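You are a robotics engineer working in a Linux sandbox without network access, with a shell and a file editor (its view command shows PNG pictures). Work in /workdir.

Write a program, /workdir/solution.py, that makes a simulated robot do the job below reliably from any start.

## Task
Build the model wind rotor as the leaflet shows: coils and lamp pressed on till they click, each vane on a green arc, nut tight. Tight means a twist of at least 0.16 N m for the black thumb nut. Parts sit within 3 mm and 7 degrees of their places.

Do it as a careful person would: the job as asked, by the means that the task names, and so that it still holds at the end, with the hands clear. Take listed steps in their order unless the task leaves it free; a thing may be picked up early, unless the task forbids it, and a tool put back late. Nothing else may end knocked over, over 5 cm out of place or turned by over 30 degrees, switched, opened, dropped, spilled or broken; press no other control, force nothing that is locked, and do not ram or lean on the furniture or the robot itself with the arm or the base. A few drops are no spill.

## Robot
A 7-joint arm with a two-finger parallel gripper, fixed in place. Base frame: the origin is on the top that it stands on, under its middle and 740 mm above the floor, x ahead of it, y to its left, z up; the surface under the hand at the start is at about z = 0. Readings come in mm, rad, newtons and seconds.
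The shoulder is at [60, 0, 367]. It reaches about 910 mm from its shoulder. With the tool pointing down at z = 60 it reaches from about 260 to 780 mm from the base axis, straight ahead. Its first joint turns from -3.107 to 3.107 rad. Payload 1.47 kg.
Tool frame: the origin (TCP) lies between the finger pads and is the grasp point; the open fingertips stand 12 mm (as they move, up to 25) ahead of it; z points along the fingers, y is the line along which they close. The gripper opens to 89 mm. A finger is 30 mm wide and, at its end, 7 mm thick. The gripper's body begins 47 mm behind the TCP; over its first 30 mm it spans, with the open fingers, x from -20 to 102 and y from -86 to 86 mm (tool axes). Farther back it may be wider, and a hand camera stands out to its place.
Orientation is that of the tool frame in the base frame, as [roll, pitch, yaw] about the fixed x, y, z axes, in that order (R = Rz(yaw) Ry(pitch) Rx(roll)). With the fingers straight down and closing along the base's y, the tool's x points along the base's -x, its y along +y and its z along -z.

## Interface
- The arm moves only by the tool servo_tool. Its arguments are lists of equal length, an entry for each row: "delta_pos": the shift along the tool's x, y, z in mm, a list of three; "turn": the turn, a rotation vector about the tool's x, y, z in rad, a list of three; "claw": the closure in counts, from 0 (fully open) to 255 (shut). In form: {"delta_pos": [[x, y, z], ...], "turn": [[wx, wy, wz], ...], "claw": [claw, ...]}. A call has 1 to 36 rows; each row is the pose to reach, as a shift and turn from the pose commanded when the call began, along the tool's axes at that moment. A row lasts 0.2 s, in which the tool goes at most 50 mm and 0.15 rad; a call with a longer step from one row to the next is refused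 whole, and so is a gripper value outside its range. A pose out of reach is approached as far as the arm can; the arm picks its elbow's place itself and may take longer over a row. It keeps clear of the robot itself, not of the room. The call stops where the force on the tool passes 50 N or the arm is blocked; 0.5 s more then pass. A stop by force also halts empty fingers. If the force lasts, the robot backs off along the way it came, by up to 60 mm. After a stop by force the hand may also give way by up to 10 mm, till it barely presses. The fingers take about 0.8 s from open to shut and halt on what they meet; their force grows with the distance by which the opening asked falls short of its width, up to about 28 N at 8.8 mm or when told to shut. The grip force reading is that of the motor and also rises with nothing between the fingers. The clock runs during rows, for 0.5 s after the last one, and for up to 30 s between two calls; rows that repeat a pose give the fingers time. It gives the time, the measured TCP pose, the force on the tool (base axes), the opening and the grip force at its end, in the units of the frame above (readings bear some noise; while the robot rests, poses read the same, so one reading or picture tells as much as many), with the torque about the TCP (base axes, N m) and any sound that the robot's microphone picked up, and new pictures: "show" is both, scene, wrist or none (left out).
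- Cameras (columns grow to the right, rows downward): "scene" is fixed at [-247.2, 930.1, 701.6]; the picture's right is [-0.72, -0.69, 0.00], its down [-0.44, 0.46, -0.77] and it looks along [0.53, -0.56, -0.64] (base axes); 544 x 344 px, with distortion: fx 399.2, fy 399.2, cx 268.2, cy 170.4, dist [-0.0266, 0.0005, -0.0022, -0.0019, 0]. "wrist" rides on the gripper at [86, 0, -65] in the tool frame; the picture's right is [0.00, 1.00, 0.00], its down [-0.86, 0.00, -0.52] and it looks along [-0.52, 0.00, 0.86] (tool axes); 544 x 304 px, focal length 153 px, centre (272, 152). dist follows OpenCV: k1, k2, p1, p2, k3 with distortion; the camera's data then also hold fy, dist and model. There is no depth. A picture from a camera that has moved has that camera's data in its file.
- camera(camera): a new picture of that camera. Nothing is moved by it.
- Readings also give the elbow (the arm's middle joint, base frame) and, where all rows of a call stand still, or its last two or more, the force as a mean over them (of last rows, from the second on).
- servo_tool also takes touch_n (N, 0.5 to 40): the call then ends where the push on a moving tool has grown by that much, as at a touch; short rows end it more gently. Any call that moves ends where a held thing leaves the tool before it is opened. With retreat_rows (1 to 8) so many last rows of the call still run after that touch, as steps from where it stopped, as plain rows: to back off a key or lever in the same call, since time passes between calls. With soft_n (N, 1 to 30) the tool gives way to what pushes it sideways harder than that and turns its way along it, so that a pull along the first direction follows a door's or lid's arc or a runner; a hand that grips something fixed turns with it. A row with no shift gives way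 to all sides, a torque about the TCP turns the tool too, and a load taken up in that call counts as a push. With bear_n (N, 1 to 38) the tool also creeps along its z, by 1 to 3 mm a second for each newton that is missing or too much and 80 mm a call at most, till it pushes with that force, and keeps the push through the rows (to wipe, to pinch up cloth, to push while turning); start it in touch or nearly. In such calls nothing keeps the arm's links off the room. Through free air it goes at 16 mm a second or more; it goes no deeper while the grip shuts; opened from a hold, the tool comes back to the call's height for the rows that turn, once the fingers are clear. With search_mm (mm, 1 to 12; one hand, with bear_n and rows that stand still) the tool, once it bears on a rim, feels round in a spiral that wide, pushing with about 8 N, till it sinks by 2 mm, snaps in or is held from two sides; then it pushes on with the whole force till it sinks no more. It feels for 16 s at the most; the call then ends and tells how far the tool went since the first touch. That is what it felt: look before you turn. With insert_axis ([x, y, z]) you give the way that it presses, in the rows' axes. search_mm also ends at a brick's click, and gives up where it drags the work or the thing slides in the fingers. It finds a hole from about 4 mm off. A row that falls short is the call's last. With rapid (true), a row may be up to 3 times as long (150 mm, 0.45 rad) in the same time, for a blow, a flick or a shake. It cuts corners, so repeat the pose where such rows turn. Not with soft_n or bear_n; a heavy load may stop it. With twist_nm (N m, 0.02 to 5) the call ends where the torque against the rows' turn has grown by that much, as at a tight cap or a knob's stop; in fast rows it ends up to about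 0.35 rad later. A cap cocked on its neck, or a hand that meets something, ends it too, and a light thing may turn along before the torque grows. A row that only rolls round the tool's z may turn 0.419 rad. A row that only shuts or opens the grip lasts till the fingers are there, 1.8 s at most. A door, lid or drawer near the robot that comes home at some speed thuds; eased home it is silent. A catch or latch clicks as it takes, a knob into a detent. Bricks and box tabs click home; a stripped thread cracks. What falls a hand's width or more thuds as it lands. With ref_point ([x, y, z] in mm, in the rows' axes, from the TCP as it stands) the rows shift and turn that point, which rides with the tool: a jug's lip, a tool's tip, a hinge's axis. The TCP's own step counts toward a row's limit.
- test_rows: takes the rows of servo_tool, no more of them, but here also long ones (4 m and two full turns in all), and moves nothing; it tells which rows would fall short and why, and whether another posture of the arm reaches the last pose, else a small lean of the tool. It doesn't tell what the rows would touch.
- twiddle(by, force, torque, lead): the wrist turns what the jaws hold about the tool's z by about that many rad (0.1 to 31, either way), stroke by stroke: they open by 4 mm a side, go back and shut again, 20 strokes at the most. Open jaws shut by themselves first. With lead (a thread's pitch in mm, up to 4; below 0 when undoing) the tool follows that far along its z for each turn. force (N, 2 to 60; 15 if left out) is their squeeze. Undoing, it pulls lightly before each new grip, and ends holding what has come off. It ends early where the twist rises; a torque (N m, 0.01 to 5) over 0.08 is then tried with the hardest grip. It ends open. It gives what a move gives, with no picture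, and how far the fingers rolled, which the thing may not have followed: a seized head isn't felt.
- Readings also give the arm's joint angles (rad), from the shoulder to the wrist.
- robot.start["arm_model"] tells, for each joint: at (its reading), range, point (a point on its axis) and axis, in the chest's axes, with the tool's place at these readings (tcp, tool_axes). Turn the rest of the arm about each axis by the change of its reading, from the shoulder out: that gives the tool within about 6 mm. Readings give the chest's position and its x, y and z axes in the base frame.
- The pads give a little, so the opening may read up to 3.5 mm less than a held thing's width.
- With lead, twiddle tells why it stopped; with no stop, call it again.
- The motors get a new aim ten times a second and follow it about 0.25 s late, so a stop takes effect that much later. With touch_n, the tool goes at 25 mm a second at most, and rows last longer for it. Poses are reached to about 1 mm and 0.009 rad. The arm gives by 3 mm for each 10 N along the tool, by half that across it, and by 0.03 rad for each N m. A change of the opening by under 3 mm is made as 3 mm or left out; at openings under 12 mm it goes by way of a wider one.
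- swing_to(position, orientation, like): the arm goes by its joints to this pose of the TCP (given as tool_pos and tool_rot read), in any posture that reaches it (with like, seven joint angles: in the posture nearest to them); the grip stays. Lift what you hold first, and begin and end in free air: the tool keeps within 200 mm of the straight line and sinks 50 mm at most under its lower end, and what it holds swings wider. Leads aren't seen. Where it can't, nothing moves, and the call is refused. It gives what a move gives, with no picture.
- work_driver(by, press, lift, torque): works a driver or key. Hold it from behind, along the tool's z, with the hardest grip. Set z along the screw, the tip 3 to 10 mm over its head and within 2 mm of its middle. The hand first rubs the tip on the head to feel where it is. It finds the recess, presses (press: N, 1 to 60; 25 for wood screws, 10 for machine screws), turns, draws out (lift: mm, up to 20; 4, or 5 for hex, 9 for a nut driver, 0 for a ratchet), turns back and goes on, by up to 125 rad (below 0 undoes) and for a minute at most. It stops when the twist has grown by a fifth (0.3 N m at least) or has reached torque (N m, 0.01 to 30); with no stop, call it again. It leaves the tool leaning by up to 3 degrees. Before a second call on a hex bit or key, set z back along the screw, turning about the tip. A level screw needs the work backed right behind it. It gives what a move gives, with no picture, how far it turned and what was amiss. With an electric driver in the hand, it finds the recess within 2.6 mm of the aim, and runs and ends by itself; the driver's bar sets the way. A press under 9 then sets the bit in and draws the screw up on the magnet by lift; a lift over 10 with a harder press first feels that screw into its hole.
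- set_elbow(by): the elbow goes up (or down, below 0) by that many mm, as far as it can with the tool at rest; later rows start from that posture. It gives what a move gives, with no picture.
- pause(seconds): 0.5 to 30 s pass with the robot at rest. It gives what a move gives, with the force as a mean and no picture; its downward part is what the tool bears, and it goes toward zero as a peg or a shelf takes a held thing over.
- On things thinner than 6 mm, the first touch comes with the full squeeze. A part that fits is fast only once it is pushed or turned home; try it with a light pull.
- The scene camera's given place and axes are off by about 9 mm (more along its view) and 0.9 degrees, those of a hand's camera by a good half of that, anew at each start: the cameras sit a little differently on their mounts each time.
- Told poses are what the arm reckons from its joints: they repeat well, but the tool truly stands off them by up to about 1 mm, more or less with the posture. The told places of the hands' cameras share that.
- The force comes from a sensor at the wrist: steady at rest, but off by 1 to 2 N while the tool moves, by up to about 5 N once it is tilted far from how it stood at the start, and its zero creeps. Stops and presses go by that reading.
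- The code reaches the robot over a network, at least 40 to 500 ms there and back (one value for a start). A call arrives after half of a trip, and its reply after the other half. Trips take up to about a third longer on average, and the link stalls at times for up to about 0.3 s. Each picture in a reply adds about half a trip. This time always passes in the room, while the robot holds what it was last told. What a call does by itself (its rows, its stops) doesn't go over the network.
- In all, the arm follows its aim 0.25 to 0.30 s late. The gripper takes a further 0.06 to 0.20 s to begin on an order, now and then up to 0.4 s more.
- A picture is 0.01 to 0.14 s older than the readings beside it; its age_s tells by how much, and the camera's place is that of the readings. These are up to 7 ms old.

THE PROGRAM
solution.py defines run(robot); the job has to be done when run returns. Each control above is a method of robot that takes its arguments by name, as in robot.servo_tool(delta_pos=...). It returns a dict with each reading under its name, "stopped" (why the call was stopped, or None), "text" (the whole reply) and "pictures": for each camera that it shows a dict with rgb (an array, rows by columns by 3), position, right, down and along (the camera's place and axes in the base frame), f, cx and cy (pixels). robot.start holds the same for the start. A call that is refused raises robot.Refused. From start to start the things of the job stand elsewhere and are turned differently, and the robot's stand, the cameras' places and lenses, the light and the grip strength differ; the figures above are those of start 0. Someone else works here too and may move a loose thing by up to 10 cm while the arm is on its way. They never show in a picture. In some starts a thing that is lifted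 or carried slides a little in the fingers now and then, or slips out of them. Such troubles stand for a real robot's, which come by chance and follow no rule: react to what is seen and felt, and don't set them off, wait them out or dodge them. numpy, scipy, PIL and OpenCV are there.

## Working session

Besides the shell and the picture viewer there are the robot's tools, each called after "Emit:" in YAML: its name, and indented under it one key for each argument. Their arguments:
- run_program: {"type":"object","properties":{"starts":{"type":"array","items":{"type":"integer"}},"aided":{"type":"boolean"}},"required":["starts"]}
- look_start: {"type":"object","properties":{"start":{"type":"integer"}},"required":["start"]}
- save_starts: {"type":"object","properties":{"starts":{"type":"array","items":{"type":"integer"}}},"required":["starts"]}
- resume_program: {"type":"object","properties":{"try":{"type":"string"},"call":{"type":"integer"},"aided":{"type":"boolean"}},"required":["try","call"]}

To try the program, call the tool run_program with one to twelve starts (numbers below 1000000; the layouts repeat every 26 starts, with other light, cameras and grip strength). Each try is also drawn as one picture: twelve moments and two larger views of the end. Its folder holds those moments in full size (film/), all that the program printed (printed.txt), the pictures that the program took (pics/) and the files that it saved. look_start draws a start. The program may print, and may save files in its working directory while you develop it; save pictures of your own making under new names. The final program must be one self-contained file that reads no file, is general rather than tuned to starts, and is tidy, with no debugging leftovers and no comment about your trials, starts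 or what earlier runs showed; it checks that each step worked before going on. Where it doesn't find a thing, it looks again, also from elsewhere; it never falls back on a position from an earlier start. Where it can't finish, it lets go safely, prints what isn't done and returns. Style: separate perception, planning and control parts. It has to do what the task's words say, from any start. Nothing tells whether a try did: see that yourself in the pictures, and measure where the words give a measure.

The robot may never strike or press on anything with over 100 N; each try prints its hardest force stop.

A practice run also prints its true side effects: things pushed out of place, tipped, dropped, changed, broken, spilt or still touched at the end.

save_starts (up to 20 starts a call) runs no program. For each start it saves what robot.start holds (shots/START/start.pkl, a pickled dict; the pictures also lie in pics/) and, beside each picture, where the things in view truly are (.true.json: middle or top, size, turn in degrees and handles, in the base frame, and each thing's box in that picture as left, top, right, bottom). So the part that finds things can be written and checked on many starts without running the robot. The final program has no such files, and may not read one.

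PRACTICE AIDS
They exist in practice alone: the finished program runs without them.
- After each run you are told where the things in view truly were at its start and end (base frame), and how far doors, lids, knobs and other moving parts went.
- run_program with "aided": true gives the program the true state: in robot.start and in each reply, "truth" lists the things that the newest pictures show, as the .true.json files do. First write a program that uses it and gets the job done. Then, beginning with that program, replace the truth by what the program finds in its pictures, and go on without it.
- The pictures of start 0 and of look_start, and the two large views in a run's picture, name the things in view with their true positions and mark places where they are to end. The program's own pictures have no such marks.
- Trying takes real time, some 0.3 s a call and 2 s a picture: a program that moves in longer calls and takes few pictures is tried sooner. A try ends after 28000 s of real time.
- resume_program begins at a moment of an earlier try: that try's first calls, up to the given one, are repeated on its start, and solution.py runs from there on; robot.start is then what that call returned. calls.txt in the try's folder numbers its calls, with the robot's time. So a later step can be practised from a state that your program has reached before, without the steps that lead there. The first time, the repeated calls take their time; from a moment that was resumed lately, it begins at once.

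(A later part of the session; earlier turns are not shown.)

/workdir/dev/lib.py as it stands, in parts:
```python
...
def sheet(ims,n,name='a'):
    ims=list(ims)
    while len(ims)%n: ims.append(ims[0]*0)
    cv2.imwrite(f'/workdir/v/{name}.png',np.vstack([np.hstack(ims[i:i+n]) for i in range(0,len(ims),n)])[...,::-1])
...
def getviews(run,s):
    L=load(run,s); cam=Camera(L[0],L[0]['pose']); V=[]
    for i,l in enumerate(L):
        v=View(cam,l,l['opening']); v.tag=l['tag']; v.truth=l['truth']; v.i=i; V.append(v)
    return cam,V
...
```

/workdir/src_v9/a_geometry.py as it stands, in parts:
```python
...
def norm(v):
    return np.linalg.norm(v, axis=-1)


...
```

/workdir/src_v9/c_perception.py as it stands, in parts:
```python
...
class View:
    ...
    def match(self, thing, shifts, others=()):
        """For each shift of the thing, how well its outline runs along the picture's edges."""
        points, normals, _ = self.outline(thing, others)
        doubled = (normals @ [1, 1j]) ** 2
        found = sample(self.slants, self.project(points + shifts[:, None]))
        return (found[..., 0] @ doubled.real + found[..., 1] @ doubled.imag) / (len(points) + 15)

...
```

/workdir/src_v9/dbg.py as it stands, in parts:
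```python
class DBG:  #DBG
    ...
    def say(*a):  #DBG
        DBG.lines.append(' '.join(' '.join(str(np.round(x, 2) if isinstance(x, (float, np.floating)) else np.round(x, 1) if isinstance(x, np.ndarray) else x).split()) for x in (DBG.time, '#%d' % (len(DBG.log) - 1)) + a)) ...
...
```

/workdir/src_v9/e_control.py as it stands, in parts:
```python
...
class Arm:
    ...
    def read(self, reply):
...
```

```bash
cd /workdir && cat > /tmp/t22.py <<'E'
exec(open('/workdir/dev/lib.py').read())
cam,V=getviews(31,129)
ims=[V[i].rgb.clip(0,255).astype('u1') for i in (26,31,40,74,76,77)]
sheet(ims,2)
E
OMP_NUM_THREADS=1 python3 /tmp/t22.py; cat src/c_search.py
```

```text
# ======================================================================================
# Perception: finding things in a chart of the table
# ======================================================================================

def band(inner, outer, x0=0.0):
    return lambda x, y: (np.hypot(x - x0, y) >= inner) & (np.hypot(x - x0, y) < outer)


def patch(half_x, y0, y1):
    return lambda x, y: (abs(x) < half_x) & (y > y0) & (y < y1)


def border(half_x, half_y, inner, outer):
    return lambda x, y: abs(np.maximum(abs(x) - half_x, abs(y) - half_y) - (inner + outer) / 2) < (outer - inner) / 2


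class Pattern:
    """How a thing looks from above at height z: regions that have a tone and regions that lack one."""

    def __init__(self, z, size, period, has, lacks):
        self.z, self.size, self.has, self.lacks = z, size, has, lacks
        self.cell = 2 if size < 35 else 4 if size < 100 else 8
        self.yaws = np.arange(0, period, min(0.4, 1.5 * self.cell / size)) if period else [0.0]

    def kernel(self, region, yaw):
        count = math.ceil(self.size / self.cell) * 2 + 1
        x, y = np.meshgrid(*[(shares(3 * count) - 0.5) * count * self.cell] * 2)
        inside = region(x * math.cos(yaw) + y * math.sin(yaw), y * math.cos(yaw) - x * math.sin(yaw))
        return (inside.reshape(count, 3, count, 3).sum((1, 3)) / inside.sum()).astype(np.float32)

    def match(self, maps):
        """For each cell of the tones' maps, the pattern's best score and the yaw that gives it."""
        scores, yaws = 0, 0
        for yaw in self.yaws:
            means = np.array([cv2.filter2D(maps[tone], -1, self.kernel(region, yaw), borderType=cv2.BORDER_CONSTANT)
                              for tone, region in self.has + self.lacks])
            score = means[:len(self.has)].prod(0) * (1 - means[len(self.has):]).prod(0)
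            scores, yaws = np.maximum(score, scores), np.where(score > scores, yaw, yaws)
        return scores, yaws


class Chart:
    """The tones of the table from above, merged from several views, in cells of 2 mm."""

    def __init__(self, views, low, high, screens=()):
        self.views, self.screens, self.layers = views, screens, {}
        self.low = np.array(low[:2], float)
        self.counts = np.ceil((np.array(high[:2]) - self.low) / 8).astype(int) * 4

    def grid(self, z, cell):
        x, y = (self.low[k] + (np.arange(self.counts[k] * 2 // cell) + 0.5) * cell for k in (0, 1))
        return np.stack(np.broadcast_arrays(x[None], y[:, None], z), -1)

    def layer(self, z):
        if z not in self.layers:
            coarse, fine = self.grid(z, 8), self.grid(z, 2)
            total, weights = np.zeros(fine.shape[:2] + (len(TONES),), np.float32), np.full(fine.shape[:2], 1e-9)
            for view in self.views:
                steep = unit(view.eye - coarse)[..., 2]
                seen = steep > 0.4
                seen[seen] = view.shows(coarse[seen], self.screens)
                weight = cv2.resize(ndimage.binary_erosion(seen, border_value=1) * steep ** (6 if z < 40 else 1), None, fx=4, fy=4)
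                used = weight > 0
                uv = view.project(fine[used])
                total[used] += np.hstack([sample(some, uv) for some in np.dsplit(view.tones, 3)]) * weight[used, None]
                weights += weight
            self.layers[z] = (total / weights[..., None]).clip(0, 1).astype(np.float32)
        return self.layers[z]

    def find(self, pattern, count, known=()):
        """The likeliest places of the pattern outside the known things, as (score, flat pose)."""
        grid, maps, found = self.grid(0, pattern.cell), {}, []
        free = np.ones(grid.shape[:2], np.uint8)
        for thing in known:
            corners = (thing.points[:, :2] - self.low) / pattern.cell
            cv2.fillConvexPoly(free, cv2.convexHull(corners.astype(np.int32)), 0)
        for tone, _ in pattern.has + pattern.lacks:
            layer = self.layer(pattern.z)[..., TONES.index(tone)]
            maps[tone] = cv2.resize(layer, free.shape[::-1], interpolation=cv2.INTER_AREA) * free
        for turn in range(count):
            if turn == 0 or pattern.cell > 2:
                scores, yaws = pattern.match(maps)
            scores *= free
            best = np.unravel_index(scores.argmax(), scores.shape)
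            found.append((scores[best], flat_pose(grid[best], yaws[best])))
            local = carry(inverse(found[-1][1]), grid)
            free[norm(local) < 18] = 0
            tone, region = pattern.has[0]
            maps[tone][ndimage.binary_dilation(region(local[..., 0], local[..., 1]), iterations=2)] *= 0.3
        return [(score, pose) for score, pose in found if score > 0.04]


def board_pattern(bare):
    return Pattern(12, 235, math.pi, [("wood", border(135, 155, -18, -2))] + [("wood", border(135, 155, -bare, -2))] * 2,
                   [("wood", border(135, 155, 2, 18))] * 2)


def round_pattern(z, inner, outer, *tones):
    around = band(outer + 3, outer * 1.2 + 7)
    return Pattern(z, outer * 1.2 + 7, 0, [(tone, band(inner, outer - 1)) for tone in tones] + [("ground", around)],
                   [(tones[0], around)])


def lying_vane(z, half_length):
    return Pattern(z, 62, math.pi, [("green", patch(half_length, -19, 19))] * 2, [("green", border(43, 21, 4, 12))])


LYING_LAMP = Pattern(21, 26, 2 * math.pi, [("yellow", band(0, 8, 7)), ("white", band(0, 8, -9))],
                     [("yellow", band(20, 26)), ("white", band(20, 26))])
LYING_VANE = lying_vane(21, 42)
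DARK_RING, YELLOW_RING = round_pattern(21, 0, 13.5, "dark", "spot"), round_pattern(21, 0, 11, "yellow")
PATTERNS = {GREEN_PLATE: round_pattern(12, 0, 72, "green"), WHITE_PLATE: round_pattern(12, 20, 72, "white"),
            DISC: Pattern(12, 70, 0, [("dark", band(0, 26)), ("dark", band(45, 52)), ("ground", band(55, 68))], [("ground", band(0, 50))]),
            BASE: Pattern(21, 150, math.pi, [("slate", border(100, 75, -30, -2)), ("ground", border(100, 75, 3, 18))], []),
            COLLAR: round_pattern(12, 4, 11, "red"),
            TUBE: Pattern(75, 18, 0, [("spot", band(0, 8)), ("ground", band(11, 17))], [("ground", band(0, 7)), ("spot", band(11, 17))]),
            COIL: DARK_RING, NUT: DARK_RING, BEARING: YELLOW_RING, LAMP: YELLOW_RING,
            VANE_BOARD: board_pattern(135), DISC_BOARD: board_pattern(18)}
LYING_PATTERNS = {VANE: LYING_VANE, LAMP: LYING_LAMP}
FALLEN_PATTERNS = {plate: Pattern(28, 100, 0, [(tone, band(18, plate.radius - 8))] * 2, [(tone, band(plate.radius + 8, plate.radius + 25))])
                   for plate, tone in ((GREEN_PLATE, "green"), (WHITE_PLATE, "white"), (DISC, "dark"))}

# Turns about a shape's own axis that a pattern cannot tell apart.
QUARTER = np.arange(0, 90, 15) * DEG
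LOOKALIKE_TURNS = {BASE: (0, math.pi), VANE_BOARD: (0, math.pi), VANE: np.arange(8) * math.pi / 4,
                   GREEN_PLATE: QUARTER, WHITE_PLATE: QUARTER, DISC: QUARTER}

# The share of a part in some tone at which it is ruled out, and at which it is fully believed.
TINTS = {VANE: ("green", 0.02, 0.09), GREEN_PLATE: ("green", 0.2, 0.5), COLLAR: ("red", 0.1, 0.4), NUT: ("dark", 0.1, 0.4),
         LAMP: ("yellow", 0.1, 0.3), BEARING: ("yellow", 0.1, 0.3), COIL: ("green", 0.25, 0.1), TUBE: ("green", 0.9, 0.6)}
LYING_TINTS = {**TINTS, VANE: ("green", 0.5, 0.97), TUBE: ("spot", 0.1, 0.4)}
TABLE_COLOUR = np.array([0.454, 0.5, 0.507])  # as a share of white


def best_views(thing, views, screens, count=3):
    points = carry(thing.pose, thing.shape.points[::1 + len(thing.shape.points) // 30])
    points = points[points[:, 2] < points[:, 2].min() + 100]
    worth = [view.shows(points, screens).mean() ** 2 / norm(view.eye - points.mean(0)) ** 2 for view in views]
    return [views[k] for k in np.argsort(worth)[::-1][:count] if worth[k] >= 0.25 * max(worth)]


def credit(thing, views, others=()):
    """How well the views bear the thing's edges and its colour out, from 0 to 1."""
    score = np.mean([agreement(thing, view, others) for view in views]) * ramp(thing.points[:, 2].min(), -13, -3)
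    if thing.shape is TUBE:  # its sides mirror the table, and any two parallel lines would pass for them
        ends = credit(Thing(TUBE_ENDS, thing.pose), views, others)
        score = max(score, ends) if thing.upright else min(score, 1.3 * ends)
    if thing.shape in TINTS:
        tone, none, full = (TINTS if thing.upright else LYING_TINTS)[thing.shape]
        points = carry(thing.pose, thing.shape.core)
        found = [sample(view.tones[..., TONES.index(tone)], view.project(points[view.shows(points, others)])) for view in views]
        score *= ramp(np.concatenate(found + [[0]]).clip(0, 1).mean(), none, full)
    return score


def face_base(base, views):
    """Turns the base round if the lamp's pin and its label show at the opposite corner."""
    corner = np.array([(x, y, BASE_TOP) for x in range(34, 88) for y in range(-69, -48)])
    base.pose = max((base.pose @ turn for turn in turns(2)),
                    key=lambda pose: np.median([sample(view.rgb, view.project(carry(pose, corner))).std(0).sum() for view in views]))


def settle(shape, poses, views, give, others=(), reach=4):
    """Fits the shape from each of the poses and their lookalikes, and returns the best (credit, thing)."""
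    trials = [Thing(shape, turned(pose, pose[:3, 2] * turn, carry(pose, shape.middle)))
              for pose in poses for turn in LOOKALIKE_TURNS.get(shape, [0])]
    for thing in trials:
        fit([thing], views, give, np.geomspace(reach, 2, 4), others)
    best = max(trials, key=lambda thing: credit(thing, views, others))
    fit([best], views, give, (2, 1.5), others)
    return credit(best, views, others), best


def track(group, views, span):
    """The motion of the group's first thing, if it is seen to have slid by up to span with the rest on it; else None."""
    def moved(motion):
        return [Thing(thing.shape, motion @ thing.pose) for thing in group]

    def score(motion):
        thing, *riders = moved(motion)
        return credit(thing, views, riders)

    def likeliest(angle):
        turn = turned(np.eye(4), EZ * angle, group[0].middle)
        thing, *riders = moved(turn)
        thing, *riders = moved(shifted(turn, shifts[sum(view.match(thing, shifts, riders) for view in views).argmax()]))
        fit([thing], views, FLAT, (4, 3, 2, 1.5), riders)
        return thing.pose @ inverse(group[0].pose)

    before = score(np.eye(4))
    if before > 0.55:
        return None
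    shifts = np.array([(x, y, 0) for x, y in itertools.product(np.arange(-span, span, 2.5), repeat=2) if math.hypot(x, y) < span])
    motion = max(map(likeliest, (shares(group[0].shape.size / 10) - 0.5) * 0.5), key=score)
    DBG.say('track', group[0].shape.name, before, score(motion), moved(motion)[0].middle - group[0].middle, DBG.error(moved(motion)[0]))  #DBG
    return motion if score(motion) > max(0.45, before + 0.15) else None


def fallen_plate(thing, views, others):
    """The (credit, thing) of a plate that may have come down on other things and lie tilted."""
    rims = [Thing(RIMS[thing.shape], shifted(turned(thing.pose, lean / 80, thing.middle), EZ * height))
            for height in (0, 20, 45) for lean in SIDESTEPS[:9]]
    for rim in rims:
        fit([rim], views, FREE * [1, 1, 3, 1, 1, 1], (20, 14, 10, 7, 5, 3, 2), others)
    return settle(thing.shape, [max(rims, key=lambda rim: credit(rim, views, others)).pose], views, FREE, others)


def close_fit(thing, views, others):
    """The (credit, thing) that close views show at a thing's place; one that stands is level unless they show otherwise."""
    shape, foot = thing.shape, thing.points[:, 2].min()
    if thing.upright:
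        level = turned(thing.pose, np.cross(thing.pose[:3, 2], EZ) * np.sign(thing.pose[2, 2]), thing.middle)
        foot = Thing(shape, level).points[:, 2].min()
        floors = (0, BOARD_TOP) if foot < BOARD_TOP + 3 and shape is not VANE else [foot]
        trials = [(settle(shape, [shifted(level, EZ * (z - foot))], views, FLAT, others, 8), z) for z in floors]
        (score, seen), _ = max(trials, key=lambda trial: trial[0][0] - 0.02 * abs(trial[1] - foot))
    else:
        score, seen = settle(shape, [thing.pose], views, FREE, others, 8)
    if thing.upright or score < 0.68:
        poses = [seen.pose] + [shifted(thing.pose, aside / 4) for aside in SIDESTEPS[1:9] if not thing.upright]
        if 0.25 < score < 0.6:
            poses += [shifted(seen.pose, unit(seen.middle - view.eye) * depth) for view in views for depth in (-16, -8, 8, 16)]
        if shape.radius < 16 and score < 0.5:
            under = at_height(seen.middle, foot)
            poses += [shifted(turn @ lying_poses(shape)[0], under) for turn in turns(12)] + [make_pose(under)]
        loose_score, loose = fallen_plate(thing, views, others) if shape in RIMS else settle(shape, poses, views, FREE, others, 8)
        if loose_score > score + (0.15 if thing.upright else 0.03) and loose.points[:, 2].min() > -6:
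            return loose_score, loose
    return score, seen


def held_vane(load, view):
    """The (agreement, pose) of a vane that is held by its posts and may have rolled or be the other way round."""
    def trial(flip, roll, tip, slide):
        pose = turned(load.pose @ flat_pose(EZ * slide, (flip + roll) * DEG), EY * tip * DEG, EZ * 18)
        seen = Thing(VANE, view.tool @ pose)
        fit([seen], [view], [0.4, 4, 4, 0.08, 0.004, 0.12], (4, 3, 2, 1.5), frame=axes_from(seen.pose[:3, 2], view.tool[:3, 1]))
        return agreement(seen, view) - 0.02 * np.count_nonzero([flip, roll, tip, slide]), seen.pose @ spin(EZ * flip * DEG)

    guesses = itertools.product((0, 180), (0, 12, -12), ((0, 0), (6, 0), (-6, 0), (0, 7), (0, -7)))
    score, pose = max((trial(flip, roll, *slip) for flip, roll, slip in guesses), key=lambda found: found[0])
    return score, pose @ make_pose(unit(carry(inverse(pose), view.eye)) * [2, 2, -2])  # blur thins the posts, as distance does


def hanging_vane(load, view, others):
    """The pose in the tool's frame of a vane that is held by its top; only its ends show whether it has slid or tipped."""
    def trial(slide, tip, give):
        seen = Thing(VANE_ENDS, turned(shifted(ends.pose, -EZ * slide), frame[:, 1] * tip * DEG, ends.middle + EZ * 15))
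        fit([seen], [view], give, (3, 2, 1.5), others, frame=frame)
        return agreement(seen, view, others), inverse(view.tool) @ shifted(seen.pose, -blur)

    ends, frame = Thing(VANE_ENDS, view.tool @ load.pose), axes_from(EZ, view.tool[:3, 0])
    blur = 2.5 * unit(ends.top - view.eye)  # blur makes it look that much farther off
    ends.pose = shifted(ends.pose, blur)
    if len(view.outline(ends, others)[0]) < len(view.outline(ends)[0]) - 1:
        return load.pose
    trials = [trial(slide, tip, [1, 0.5, 3, 0.004, 0.05, 0.03]) for slide in (0, 4, 8, 12) for tip in (0, 4, -4, 8, -8)]
    score, pose = max(trials, key=lambda found: found[0])
    return pose if score > max(0.45, trial(0, 0, [1, 0.5, 1, 0.004, 0.004, 0.004])[0] + 0.12) else load.pose


def held_pose(load, views, others, may_tip):
    """The pose of a load in the tool's frame; it may have slid downward and tipped between the pads."""
    def score(pose, view):
        seen = Thing(load.shape, view.tool @ pose)
        frame = axes_from(seen.middle - view.eye, view.tool[:3, 1])
        fit([seen], [view], [0.5, 0.3, 3, 0.002, 0.002, 0.002], (2, 1.5, 1.5), others, frame=frame)
        return agreement(seen, view, others)

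    def trial(slide, tip):
        pose = turned(shifted(load.pose, -tool[2, :3] * slide), EY * tip * DEG, EZ * 18)
        return np.mean([score(pose, view) for view in views]) - 0.07 * (bool(slide) + bool(tip)) - 0.004 * (slide + abs(tip)), pose

    def twisted(pose, twist):
        plate = Thing(load.shape, pose @ spin(EZ * twist * DEG))
        fit([plate], views[:1], [2, 2, 2, 0.03, 0.03, 0.03], (3, 2, 1.5), others)
        return plate

    tool = views[0].tool
    trials = [trial(slide, tip) for slide in range(0, 13, 2) for tip in ((0, 4, -4, 8, -8) if may_tip else [0])]
    best, pose = max(trials, key=lambda found: found[0])
    seen = Thing(load.shape, tool @ (pose if best > 0.3 else load.pose))
    if load.shape in SLABS:
        seen = max((twisted(seen.pose, twist) for twist in range(-12, 13, 3) if load.shape is GREEN_PLATE or not twist),
                   key=lambda plate: agreement(plate, views[0], others) - 0.1 * difference(plate.pose, seen.pose)[1])
    elif load.shape is VANE and may_tip and best < 0.4:
        seen.pose = max(held_vane(load, views[0]), (max(0.43, best + 0.15), seen.pose), key=lambda found: found[0])[1]
    DBG.note(load=inverse(tool) @ seen.pose, shape=load.shape.name)  #DBG
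    off = inverse(tool @ load.pose) @ seen.pose; DBG.say('load', [int(100 * t) for t in (trials[0][0], best, 0, 0)], carry(off, load.shape.middle) - load.shape.middle, rotvec(off) / DEG, DBG.error(Thing(load.shape, views[-1].tool @ inverse(tool) @ seen.pose)))  #DBG
    return inverse(tool) @ seen.pose


def rotor_turn(things, views, others):
    """The turn about the first thing's axis that lays all the things best on the views."""
    def motion(angle):
        return turned(np.eye(4), EZ * angle, things[0].middle)

    def score(angle):
        return sum(credit(Thing(thing.shape, motion(angle) @ thing.pose), views, others) for thing in things) - 0.02 * abs(angle)

    return motion(max(np.arange(-180, 180, 2) * DEG, key=score))


def search(chart, scene, shapes, lying=False):
    """Finds things of these shapes, which share a pattern, as far as they are there."""
    pattern = (LYING_PATTERNS if lying else PATTERNS)[shapes[0]]
    boards = scene.all(VANE_BOARD, DISC_BOARD)
    known = [thing for thing in scene.things if thing.shape not in (TABLE, BACKDROP) and thing not in boards]
    spare = 0 if pattern is LYING_VANE else {2: 7, 4: 2, 8: 1}[pattern.cell]
    table = []
    for likeness, spot in chart.find(pattern, len(shapes) + spare, boards if shapes[0] in (VANE_BOARD, DISC_BOARD) else known):
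        if pattern.cell < 8:
            spot = shifted(spot, EZ * scene.floor(place_of(spot)))
            likeness /= 1 + (min([apart(board.middle, place_of(spot)) for board in boards] or [0]) / 380) ** 6
        row = {}
        for shape in set(shapes):
            pose = spot @ lying_poses(shape)[0] if lying else spot
            views = best_views(Thing(shape, pose), chart.views, chart.screens)
            score, thing = settle(shape, [pose], views, FREE if lying else FLAT, chart.screens)
            row[shape] = score * likeness ** 0.5, thing
        table.append([row[shape] for shape in shapes])
    scores = np.array([[score for score, _ in row] for row in table]).reshape(-1, len(shapes))
    chosen = [table[i][j] for i, j in zip(*linear_sum_assignment(scores, maximize=True))]
    DBG.found = sorted(scores.max(1), reverse=True)  #DBG
    return [thing for score, thing in chosen if score > 0.1]


def scan(views, scene, shape, goal):
    """The likeliest poses of a part by its outline alone: on its way into the goal, or at rest anywhere in sight."""
    def best(pose, shifts):
        thing = Thing(shape, pose)
        near = sorted(views, key=lambda view: norm(view.project(thing.middle) - view.centre * [1, 0.7]))[:2]
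        scores = np.mean([view.match(thing, shifts, [scene.stand]) for view in near], 0)
        return scores.max(), Thing(shape, shifted(pose, shifts[scores.argmax()]))

    rests = [] if shape is VANE else [np.eye(4)]
    if shape.radius < 16:
        count = 48 if shape is TUBE else 16
        rests += [turn @ lying_poses(shape)[0] for turn in turns(count)[:count if shape is LAMP else count // 2]]
    hits = [best(goal.anchor.pose @ seat, np.outer(np.arange(0, goal.rise + 2, 2), EZ)) for seat in goal.seats[:8]]
    cells = np.array([(x, y, 0) for x in range(-24, 25, 2) for y in range(-24, 25, 2)])
    for x, y in itertools.product(*(range(low, high, 50) for low, high in zip(*WORKSPACE))):
        if any(apart(view.eye, (x, y)) < 0.9 * view.eye[2] for view in views):
            shifts = cells + np.outer(scene.floor(cells + (x, y, 0)), EZ)
            hits += [best(shifted(rest, (x, y, 0)), shifts) for rest in rests]
    hits = (thing for _, thing in sorted(hits, key=lambda hit: -hit[0]) if not scene.is_taken(thing))
    return [settle(shape, [thing.pose], best_views(thing, views, [scene.stand]), FLAT, scene.screens(thing), 3)[1]
            for thing in itertools.islice(hits, 12)]


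def strays(views, scene):
    """The likeliest poses of a vane that stands in a holder, lies on other things or leans on them."""
    screens = scene.all(STAND, LEAFLET, VANE, GREEN_PLATE)
    chart = Chart(views, *WORKSPACE, screens)
    found = [Thing(VANE, board.pose @ seat) for board in scene.all(VANE_BOARD) for seat in HOLDER_SEATS]
    for vane in found:
        fit([vane], best_views(vane, views, screens), FLAT, (5, 3, 2), screens)
    for z in 20, 38, 55, 72:
        for _, spot in chart.find(lying_vane(z, 36), 1):
            poses = [shifted(spot, EZ * (z - 5)) @ spin(EY * (slope + math.pi / 2)) @ make_pose(-VANE.middle) for slope in (0, 0.45, -0.45)]
            found.append(settle(VANE, poses, best_views(Thing(VANE, poses[0]), views, screens), FREE, screens, 6)[1])
    return found


def candidates(views, scene, shape, goal):
    """Where a part that is missing may be, the likeliest first."""
    chart, found = Chart(views, *WORKSPACE, scene.all(STAND, LEAFLET)), scan(views, scene, shape, goal)
    for lying, patterns in enumerate((PATTERNS, LYING_PATTERNS)):
        found += search(chart, scene, [shape], lying) if shape in patterns else []
    found += strays(views, scene) if shape is VANE else []
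    for _, spot in chart.find(FALLEN_PATTERNS[shape], 3) if shape in RIMS else ():
        plate = Thing(shape, spot)
        found.append(fallen_plate(plate, best_views(plate, views, chart.screens), scene.screens(plate))[1])
    scores = {thing: credit(thing, best_views(thing, views, chart.screens), scene.screens(thing))
              for thing in found if not scene.is_taken(thing)}
    found = [thing for thing in sorted(scores, key=scores.get, reverse=True) if scores[thing] > 0.2]
    DBG.say('candidates', *['%s%s %.2f' % (np.round(t.middle).astype(int), 'U' * int(t.upright), scores[t]) for t in found[:4]])  #DBG
    return [thing for k, thing in enumerate(found) if all(norm(thing.middle - other.middle) > 12 for other in found[:k])]


def find_leaflet(views, scene):
    """Finds the leaflet, which stands behind the gap between the boards and parallel to them."""
    boards = scene.all(VANE_BOARD, DISC_BOARD)
    gap = np.mean([place_of(board.pose) for board in boards], 0)
    bench = flat_pose(gap, yaw_of(boards[0].pose) + math.pi * ((gap - SHOULDER) @ boards[0].pose[:3, 1] < 0))
    poses = [bench @ make_pose((x, y, 0)) for x in range(-100, 101, 20) for y in range(150, 231, 10)]
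    views = best_views(Thing(LEAFLET, poses[len(poses) // 2]), views, [scene.stand])
    return settle(LEAFLET, poses, views, FLAT * [1, 1, 1, 1, 1, 0.02], [scene.stand])[1]


def take_white(views, screens):
    """Sets the camera's white by the white plate, which is the brightest big disc on a darker ground."""
    grid = Chart(views, *WORKSPACE).grid(12, 8)
    colours = np.zeros(grid.shape)
    nearest = np.full(grid.shape[:2], math.inf)
    for view in views:
        closer = (apart(grid, view.eye) < nearest) & view.shows(grid.reshape(-1, 3), screens).reshape(nearest.shape)
        colours[closer], nearest[closer] = sample(view.rgb, view.project(grid[closer])), apart(grid[closer], view.eye)
    pattern, light = Pattern(12, 100, 0, [], []), colours.min(-1)
    inside, around = (pattern.kernel(region, 0) > 0 for region in (band(24, 66), band(78, 94)))
    score = ndimage.percentile_filter(light, 25, footprint=inside) - ndimage.percentile_filter(light, 75, footprint=around)
    distance = apart(grid, grid[np.unravel_index(score.argmax(), score.shape)])
    white = np.median(colours[distance < 62], 0)
    if white.max() > 228:  # an overexposed plate loses its hue, which the table then has to give
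        guesses = colours[distance < 450].clip(1) / TABLE_COLOUR
        misfit = np.log(guesses / white)
        hue = np.median(guesses[(np.ptp(misfit, axis=1) < 0.25) & (abs(misfit.mean(1)) < 0.45)], 0)
        white = hue * (white / hue).max()
    views[0].camera.white = white


def calibrate(plate, far, close, screens):
    """Finds how the camera sits on the hand from views of a plate, and tells whether they all agree."""
    camera, trials = far[0].camera, []
    rough = camera.error
    for shift in SIDESTEPS[:9]:
        camera.error, seen = rough + np.append(0.2 * shift @ camera.mount[:3, :3], np.zeros(3)), Thing(plate.shape, plate.pose)
        fit([seen], far, FLAT, (6, 4, 2), screens)
        fit([seen], far + close, FLAT, (10, 8, 6, 4, 3, 2, 1.5), screens, calibrate=True)
        trials.append(([agreement(seen, view, screens) for view in close], camera.error, seen.pose))
    scores, camera.error, plate.pose = max(trials, key=lambda trial: min(trial[0]))
    camera.clarity = np.clip(camera.clarity * np.mean(scores) / 0.78, 0.7, 1.05)
    DBG.say('calibrated', camera.error[:3], camera.error[3:] / DEG, np.array(scores) * 100, [int(100 * min(t[0])) for t in trials])  #DBG
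    return min(scores) > 0.75 * max(scores) > 0.3


def take_stock(views, scene, wanted):
    """Adds to the scene what it lacks of the wanted shapes, as far as the views show it."""
    chart = None
    for shapes, lying in SEARCH_ORDER:
        lacking = [shape for shape in shapes for _ in range(wanted.count(shape) - len(scene.all(shape)))]
        if lacking:
            if chart is None or chart.screens != scene.all(STAND, LEAFLET):
                chart = Chart(views, *WORKSPACE, scene.all(STAND, LEAFLET))
            scene.things += search(chart, scene, lacking, lying)
            DBG.stock.append((shapes[0].name[:3], [int(100 * x) for x in DBG.found]))  #DBG


WORKSPACE = (-400, -850), (950, 850)
SEARCH_ORDER = [((VANE_BOARD,), False), ((DISC_BOARD,), False), ((BASE,), False),
                ((GREEN_PLATE,), False), ((WHITE_PLATE,), False), ((DISC,), False),
                ((VANE,), True), ((LAMP,), True), ((LAMP, BEARING), False), ((COIL, NUT), False),
                ((COLLAR,), False), ((TUBE,), False)]
```

View /workdir/v/a.png

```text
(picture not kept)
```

```bash
cd /workdir && cat src/c_perception.py && cat src/dbg.py | head -60
```

```text
# ======================================================================================
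# Perception: pictures, and the fit of a model's edges to them
# ======================================================================================

# How far a pose may give, along and about the base's x, y and z.
FLAT = np.array([30, 30, 0.01, 1e-4, 1e-4, 0.5])
LEVEL = np.array([30, 30, 10, 1e-4, 1e-4, 0.5])
FREE = np.array([30, 30, 10, 0.5, 0.5, 0.5])


def sample(image, uv):
    flat = np.zeros((-(-uv.size // 2048) * 1024 + 1024, 2), np.float32)
    flat[:uv.size // 2] = uv.reshape(-1, 2)
    values = cv2.remap(image, flat.reshape(-1, 1024, 2), None, cv2.INTER_CUBIC, borderMode=cv2.BORDER_REPLICATE)
    return values.reshape(len(flat), -1)[:uv.size // 2].reshape(uv.shape[:-1] + image.shape[2:])


TONES = "green", "red", "yellow", "wood", "white", "slate", "dark", "spot", "ground"


def ramp(values, zero, one):
    return ((values - zero) / (one - zero)).clip(0, 1)


def tones_of(rgb, white):
    """For each pixel, how well it fits each of the TONES."""
    logs = np.log((cv2.GaussianBlur(rgb, (0, 0), 0.6) + 4) / (white + 4)).astype(np.float32)
    light, red, blue = np.log(np.exp(logs).mean(-1)), logs[..., 0] - logs[..., 1], logs[..., 2] - logs[..., 1]
    purple, warm = red + blue, red - blue
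    usual = cv2.medianBlur((200 + 60 * light).clip(0, 255).astype(np.uint8), 31)
    lighter = light - (usual.astype(np.float32) - 200) / 60
    grey = ramp(purple, -0.07, -0.01) * ramp(purple, 0.35, 0.2) * ramp(abs(warm), 0.4, 0.25)
    return np.dstack([ramp(red, -0.25, -0.45) * ramp(purple, -0.2, -0.35),
                      ramp(purple, 0.25, 0.5) * ramp(red, 0.3, 0.5),
                      ramp(blue, -0.33, -0.55) * ramp(purple, -0.17, -0.35),
                      ramp(warm, 0.1, 0.28) * ramp(warm, 0.8, 0.6) * ramp(abs(purple + 0.08), 0.25, 0.15) * ramp(light, -1.4, -1),
                      ramp(light, -0.6, -0.35) * ramp(abs(warm), 0.25, 0.12) * ramp(abs(purple), 0.14, 0.05),
                      grey * ramp(warm, -0.05, -0.13) * ramp(light, -1.5, -1.1) * ramp(light, -0.2, -0.45),
                      grey * ramp(light, -0.6, -0.95),
                      ramp(abs(lighter), 0.08, 0.3),
                      ramp(purple, 0.01, -0.04) * ramp(purple, -0.35, -0.2) * ramp(light, -1.7, -1.3)])


def told_pose(picture):
    axes = np.column_stack([picture[key] for key in ("right", "down", "along")])
    return make_pose(picture["position"], Rotation.from_matrix(axes).as_matrix())


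class Camera:
    """The hand camera: its told place on the tool, how it truly sits off that, its white and how clear its edges are."""

    def __init__(self, picture, tool):
        self.mount, self.error = inverse(tool) @ told_pose(picture), np.zeros(6)
        self.white, self.clarity = np.full(3, 200.0), 1.0


class View:
    """One picture of the hand camera."""

    def __init__(self, camera, picture, opening):
        self.camera, self.hand, self.told = camera, hand_shape(round(opening), False), told_pose(picture)
        self.tool = self.told @ inverse(camera.mount)
        self.rgb, self.toned = picture["rgb"].astype(np.float32), None
        self.focal, self.centre = picture["f"], np.array([picture["cx"], picture["cy"]]) - 0.5

    @property
    def pose(self):
        return self.told @ make_pose(self.camera.error[:3], rotation(self.camera.error[3:]))

    @property
    def eye(self):
        return place_of(self.pose)

    def project(self, points):
        local = carry(inverse(self.pose), points)
        return local[..., :2] / local[..., 2:].clip(1e-3) * self.focal + self.centre

    def shows(self, points, others=()):
        """Which points lie in the picture, hidden neither by the hand nor by the other things."""
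        seen = np.all(np.abs(self.project(points) - self.centre) < self.centre - 3, 1)
        for thing, skin in [(Thing(self.hand, self.tool), -1.5)] + [(thing, -0.5) for thing in others]:
            into = inverse(thing.pose)
            if seen.any():
                seen[seen] = ~thing.shape.hides(carry(into, points[seen]), carry(into, self.eye), skin)
        return seen

    @property
    def tones(self):
        if self.toned is None or self.toned[0] is not self.camera.white:
            self.toned = self.camera.white, tones_of(self.rgb, self.camera.white)
        return self.toned[1]

    def slants(self):
        """For each pixel, the way across its edge with the angle doubled; short where there is no clear edge."""
        logs = np.log(cv2.GaussianBlur(self.rgb, (0, 0), 0.6) + 40)
        across = cv2.Sobel(logs, -1, 1, 0) + 1j * cv2.Sobel(logs, -1, 0, 1)
        doubled, energy = (ndimage.gaussian_filter(values.sum(-1), 0.6) for values in (across ** 2, abs(across) ** 2))
        pixels = np.indices(energy.shape)[::-1].reshape(2, -1).T
        rays = np.column_stack([pixels - self.centre, np.full(len(pixels), self.focal)])
        doubled *= self.shows(carry(self.pose, 3 * rays)).reshape(energy.shape) / (energy + 0.1)
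        return np.dstack([doubled.real, doubled.imag]).astype(np.float32)

    def match(self, thing, shifts, others=()):
        """For each shift of the thing, how well its outline runs along the picture's edges."""
        points, normals, _ = self.outline(thing, others)
        doubled = (normals @ [1, 1j]) ** 2
        found = sample(self.slants, self.project(points + shifts[:, None]))
        return (found[..., 0] @ doubled.real + found[..., 1] @ doubled.imag) / (len(points) + 15)

    def outline(self, thing, others=()):
        """The thing's edge points in sight: their places, their outward ways in the picture, their cues."""
        eye = carry(inverse(thing.pose), self.eye)
        pieces = [edge.seen_from(eye) for edge in thing.shape.edges]
        cues = np.repeat([edge.cue for edge in thing.shape.edges], [len(piece) for piece in pieces])
        local = np.concatenate(pieces)
        points, (tangents, outward) = carry(thing.pose, local[:, 0]), (local[:, 1:] @ thing.pose[:3, :3].T).swapaxes(0, 1)
        uv = self.project(points)
        normals = unit(self.project(points + 0.1 * tangents) - uv)[:, ::-1] * [1, -1]
        normals *= np.sign(((self.project(points + 0.1 * outward) - uv) * normals).sum(1))[:, None]
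        seen = ~thing.shape.hides(local[:, 0], eye) & self.shows(points, others)
        if GREEN in cues:
            rays = unit(local[:, 0] - eye)
            beside = unit(np.cross(rays, local[:, 1]))
            beside *= np.sign((beside * local[:, 2]).sum(1))[:, None]
            seen &= ~thing.shape.hides(eye + 3 * (local[:, 0] + 0.7 * beside - eye), eye, 0)
        return points[seen], normals[seen], cues[seen]

    def nearest_edges(self, points, normals, cues, reach):
        """For each point, how many pixels outward the best edge within reach lies, and its strength."""
        offsets = np.arange(-reach - 0.75, reach + 0.76, 0.25)
        uv = self.project(points)[:, None] + normals[:, None] * offsets[:, None]
        sideways = (normals[:, ::-1] * [0.6, -0.6])[:, None]
        profile = sum(sample(self.rgb, uv + k * sideways) for k in (-1, 0, 1)) / 3
        strength = edge_strength(profile[:, :-4], profile[:, 4:], cues[:, None])
        before, here, after = strength[:, :-2], strength[:, 1:-1], strength[:, 2:]
        offsets = offsets[3:-3] + 0.125 * (before - after) / np.minimum(before - 2 * here + after, -1e-6)
        peaks = here * ((here >= before) & (here >= after))
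        best = np.arange(len(points)), (peaks / (1 + (offsets / reach) ** 2)).argmax(1)
        return offsets[best].clip(-reach, reach), peaks[best].clip(0, 1)


def edge_strength(inner, outer, cues):
    """About 1 where the colours on the two sides make a clear edge of the cue's kind."""
    step = (outer - inner) / (6 + 0.06 * (outer + inner).mean(-1, keepdims=True))
    return np.choose(cues, [norm(step) / 1.7, step.mean(-1), -step.mean(-1), step @ [1.25, -1.1, 0]])


def fit(things, views, give, reaches=(3, 2, 1.5), others=(), calibrate=False, frame=np.eye(3)):
    """Moves the things, and if asked the camera's error, till the edges lie on those of the views."""
    camera = views[0].camera
    stiffness = 1 / np.concatenate([np.tile(give, len(things)), [6] * 3 + [0.012] * 3]) ** 2
    moved = np.concatenate([np.zeros(6 * len(things)), camera.error * calibrate])
    for reach in reaches:
        rows, misses, trust = [], [], []
        for (k, thing), view in itertools.product(enumerate(things), views):
            points, normals, cues = view.outline(thing, others)
            offsets, strength = view.nearest_edges(points, normals, cues, reach)
            axes, rays = view.pose[:3, :3], carry(inverse(view.pose), points)
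            slope = np.column_stack([normals, -(normals * rays[:, :2]).sum(1) / rays[:, 2]]) * view.focal / rays[:, 2:]
            row = np.zeros((len(points), len(moved)))
            pull = slope @ axes.T
            row[:, 6 * k:6 * k + 6] = np.hstack([pull @ frame, np.cross(points - thing.middle, pull) @ frame])
            row[:, -6:] = -np.hstack([slope, np.cross(rays, slope)]) * calibrate
            rows.append(row), misses.append(offsets), trust.append(strength ** 2)
        rows, misses, trust = map(np.concatenate, (rows, misses, trust))
        step = np.zeros(len(moved))
        for spread in reach * np.array([1, 0.5, 0.35, 0.3]):
            weighted = rows.T * trust / (1 + ((misses - rows @ step) / spread) ** 2) ** 2
            step = np.linalg.solve(weighted @ rows + np.diag(stiffness), weighted @ misses - stiffness * moved)
        moved += step
        camera.error += step[-6:]
        for thing, change in zip(things, step.reshape(-1, 6)):
            thing.pose = shifted(turned(thing.pose, frame @ change[3:], thing.middle), frame @ change[:3])


def agreement(thing, view, others=()):
    """The share of the thing's edges in sight that the picture bears out."""
    points, normals, cues = view.outline(thing, others)
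    offsets, strength = view.nearest_edges(points, normals, cues, 1.5)
    return (strength * np.exp(-(offsets / 0.8) ** 2)).sum() / (len(points) + 3) / view.camera.clarity


class DBG:  #DBG
    trial = None  #DBG
    log, tag, time, truth, stock, resume, points, lines = [], '', 0, None, [], None, {}, []  #DBG
    @staticmethod  #DBG
    def reply(r):  #DBG
        keys = ('time', 'tool_', 'ft_', 'torque', 'opening', 'gripper_f', 'joint', 'elbow', 'chest', 'mean f', 'stops so', 'hardest press')  #DBG
        DBG.time = r.get('time', 0)  #DBG
        if DBG.time > 3200 or DBG.points and DBG.time > DBG.points[list(DBG.points)[-1]]['time'] + 900: raise RuntimeError('CAP')  #DBG
        extra = [l[:330] for l in r.get('text', '').split('\n') if l and not l.startswith(keys) and 'as was asked' not in l]  #DBG
        if extra: DBG.say('    >', extra)  #DBG
    @staticmethod  #DBG
    def picture(arm, r):  #DBG
        pic = dict(r['pictures']['wrist']); DBG.truth = r.get('truth')  #DBG
        pic.update(tag=DBG.tag, pose=arm.pose, q=arm.joints, opening=arm.opening, truth=r.get('truth'), time=DBG.time, step=max(DBG.points, default=0)); DBG.log.append(pic)  #DBG
    @staticmethod  #DBG
    def note(**k):  #DBG
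        if DBG.log: DBG.log[-1].update(k)  #DBG
    @staticmethod  #DBG
    def error(thing):  #DBG
        key = {'vane': 'rotor vane', 'white plate': 'white', 'green plate': 'green'}.get(thing.shape.name, thing.shape.name)  #DBG
        t = min([t for t in DBG.truth or [] if key in t['name']], key=lambda t: norm(thing.middle - t['centre']), default=None)  #DBG
        if not t: return ''  #DBG
        per = {'vane': 180, 'base': 360, 'white plate': 90, 'green plate': 90, 'magnet disc': 90}.get(thing.shape.name)  #DBG
        return 'ERR%s' % np.round(thing.middle - t['centre'], 1) + (' yaw %.1f' % wrap(yaw_of(thing.pose) / DEG - t['yaw'], per) if per else '') + ' tilt %d' % t['tilt']  #DBG
    @staticmethod  #DBG
    def nearest(sc, pose, op, load=None, ign=()):  #DBG
        if posture(pose) is None: return 'ik'  #DBG
        bodies = [Thing(hand_shape(round(op)), pose)] + ([Thing(load.shape, pose @ load.pose)] if load else [])  #DBG
        g = min((h.gap(t, 30), h.shape.name[:1] + '-' + t.shape.name[:6]) for t in sc.things if t not in ign for h in bodies); c = sc.clearance(pose, op, load, 30, ign)  #DBG
        return 'ok' if c >= 30 else 'arm %.0f' % c if c < g[0] - .1 and g[0] > 0 else '%s %.1f' % (g[1], g[0])  #DBG
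    @staticmethod  #DBG
    def why(sc, a, b, op, load):  #DBG
        return [([int(p[2, 3]) for _, p in sc.exits(x, op, load)] or [DBG.nearest(sc, p, op, load) for p in column(x, (0, 23, 45, 90))], posture(x)) for x in (a, b)]  #DBG
    @staticmethod  #DBG
    def say(*a):  #DBG
        DBG.lines.append(' '.join(' '.join(str(np.round(x, 2) if isinstance(x, (float, np.floating)) else np.round(x, 1) if isinstance(x, np.ndarray) else x).split()) for x in (DBG.time, '#%d' % (len(DBG.log) - 1)) + a))  #DBG
    @staticmethod  #DBG
    def checkpoint(job, k, name):  #DBG
        import copy; DBG.say('=====', k, name)  #DBG
        DBG.points[k] = copy.deepcopy(dict(step=k, time=DBG.time, camera=vars(job.camera), claw=job.arm.claw, aim=job.arm.aim, things=[dict(pose=t.pose, shape=t.shape.name, carrier=t.carrier and job.scene.things.index(t.carrier)) for t in job.scene.things[2:]]))  #DBG
    @staticmethod  #DBG
    def restore(job):  #DBG
        s = DBG.resume  #DBG
        if not s: return 0  #DBG
        job.camera = Camera.__new__(Camera); vars(job.camera).update(s['camera']); job.arm.claw, job.arm.aim = s['claw'], s['aim']  #DBG
        job.scene = DBG.scene(s)  #DBG
        return s['step']  #DBG
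    @staticmethod  #DBG
    def scene(s):  #DBG
        scene = Scene(); names = {v.name: v for v in list(globals().values()) if isinstance(v, Shape)}  #DBG
        scene.things += [Thing(names[t['shape']], t['pose']) for t in s['things']]  #DBG
        for a, t in zip(scene.things[2:], s['things']): a.carrier = scene.all(BASE)[0] if t.get('built_in') else t.get('carrier') and scene.things[t['carrier']]  #DBG
        return scene  #DBG
    @staticmethod  #DBG
    def save():  #DBG
        import pickle; pickle.dump(DBG.log, open('log.pkl', 'wb')); pickle.dump(DBG.points, open('points.pkl', 'wb')); open('say.txt', 'w').write('\n'.join(DBG.lines) + '\n')  #DBG
np.set_printoptions(precision=2, suppress=True, linewidth=170)  #DBG
```

```bash
cd /workdir && cat > /tmp/t23.py <<'E'
import re,glob,numpy as np
n=0
for f in sorted(glob.glob('/workdir/runs/0[23]*/say.txt')):
    if int(f.split('/')[3][:3])<23: continue
    for l in open(f):
        m=re.match(r'(\S+) #(\d+) inspect (.*) -> (.*?) ([\d.]+) \[(.*?)\] \[.*?\] (level)? ?ERR\[(.*?)\]',l)
        if m:
            n+=1; e=np.linalg.norm([float(x) for x in m[8].split()]); s=float(m[5])
            if e>12 and s>=.33 or e<5 and s<.42: print(f.split('/')[3],m[2],m[4],s,np.round([float(x) for x in m[6].split()]),'err %.0f'%e, 'FALSE' if e>12 else '')
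print(n)
E
python3 /tmp/t23.py
```

```text
023_start103 21 lamp 0.58 [427. 212.  22.] err 18 FALSE
025_start103 21 lamp 0.58 [428. 212.  21.] err 18 FALSE
025_start103 27 lamp 0.41 [430. 211.  18.] err 14 FALSE
025_start87 58 coil 0.5 [355. 295.  23.] err 18 FALSE
025_start87 63 coil 0.51 [347. 296.  27.] err 13 FALSE
028_start117 24 spacer tube 0.51 [352. -21.   8.] err 300 FALSE
028_start117 94 spacer tube 0.57 [351. -17.  18.] err 303 FALSE
028_start117 104 spacer tube 0.42 [351. -21.   6.] err 300 FALSE
028_start117 109 spacer tube 0.41 [351. -25.   9.] err 305 FALSE
028_start117 114 spacer tube 0.41 [359. -25.  16.] err 305 FALSE
028_start117 119 spacer tube 0.39 [358. -27.   8.] err 304 FALSE
028_start117 124 spacer tube 0.36 [358. -28.   8.] err 303 FALSE
028_start117 129 spacer tube 0.43 [350. -25.  16.] err 308 FALSE
028_start117 134 spacer tube 0.42 [347. -27.   8.] err 307 FALSE
028_start117 139 spacer tube 0.38 [348. -25.  17.] err 308 FALSE
028_start117 144 spacer tube 0.43 [349. -20.  10.] err 313 FALSE
028_start117 149 spacer tube 0.42 [350. -20.  15.] err 312 FALSE
028_start117 154 spacer tube 0.42 [351. -23.  13.] err 310 FALSE
029_start117 30 spacer tube 0.32 [110. 500.  36.] err 2 
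029_start117 35 spacer tube 0.41 [110. 500.  36.] err 1 
029_start117 39 spacer tube 0.32 [110. 500.  36.] err 2 
029_start117 44 spacer tube 0.53 [195. 570.  10.] err 111 FALSE
029_start117 48 spacer tube 0.39 [202. 570.  11.] err 117 FALSE
029_start117 60 spacer tube 0.36 [110. 500.  36.] err 2 
031_start129 28 lamp 0.4 [173. 576.  15.] err 460 FALSE
031_start129 32 lamp 0.41 [173. 576.  18.] err 461 FALSE
031_start129 40 bearing 0.4 [172. 609.  20.] err 309 FALSE
031_start129 42 lamp 0.44 [168. 573.  17.] err 460 FALSE
031_start129 51 lamp 0.39 [177. 609.  30.] err 486 FALSE
031_start129 59 bearing 0.47 [164. 599.  22.] err 302 FALSE
031_start129 61 bearing 0.44 [189. 622.   9.] err 317 FALSE
031_start129 73 bearing 0.41 [173. 571.  21.] err 273 FALSE
031_start129 78 lamp 0.38 [433. 196.  18.] err 2 
031_start133 127 coil 0.48 [438. 196.  20.] err 153 FALSE
1518
```

```bash
cd /workdir && cat > /tmp/t24.py <<'E'
import glob,cv2,numpy as np
fs=sorted(glob.glob('/workdir/runs/0[23]*/film/*'))
seen={}
for f in fs:
    d=f.split('/')[3]
    if int(d[:3])>=26 and d not in seen: seen[d]=f
ims=[]
for d,f in list(seen.items())[-48:]:
    im=cv2.resize(cv2.imread(f),(240,152),interpolation=cv2.INTER_AREA); cv2.putText(im,d[9:],(2,12),0,.4,(0,255,255)); ims.append(im)
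cv2.imwrite('/workdir/v/a.png',np.vstack([np.hstack(ims[i:i+6]) for i in range(0,48,6)]))
E
python3 /tmp/t24.py
```

```text
Traceback (most recent call last):
  File "/tmp/t24.py", line 10, in <module>
    cv2.imwrite('/workdir/v/a.png',np.vstack([np.hstack(ims[i:i+6]) for i in range(0,48,6)]))
                                   ~~~~~~~~~^^^^^^^^^^^^^^^^^^^^^^^^^^^^^^^^^^^^^^^^^^^^^^^^
ValueError: all the input array dimensions except for the concatenation axis must match exactly, but along dimension 1, the array at index 0 has size 1440 and the array at index 7 has size 480
```

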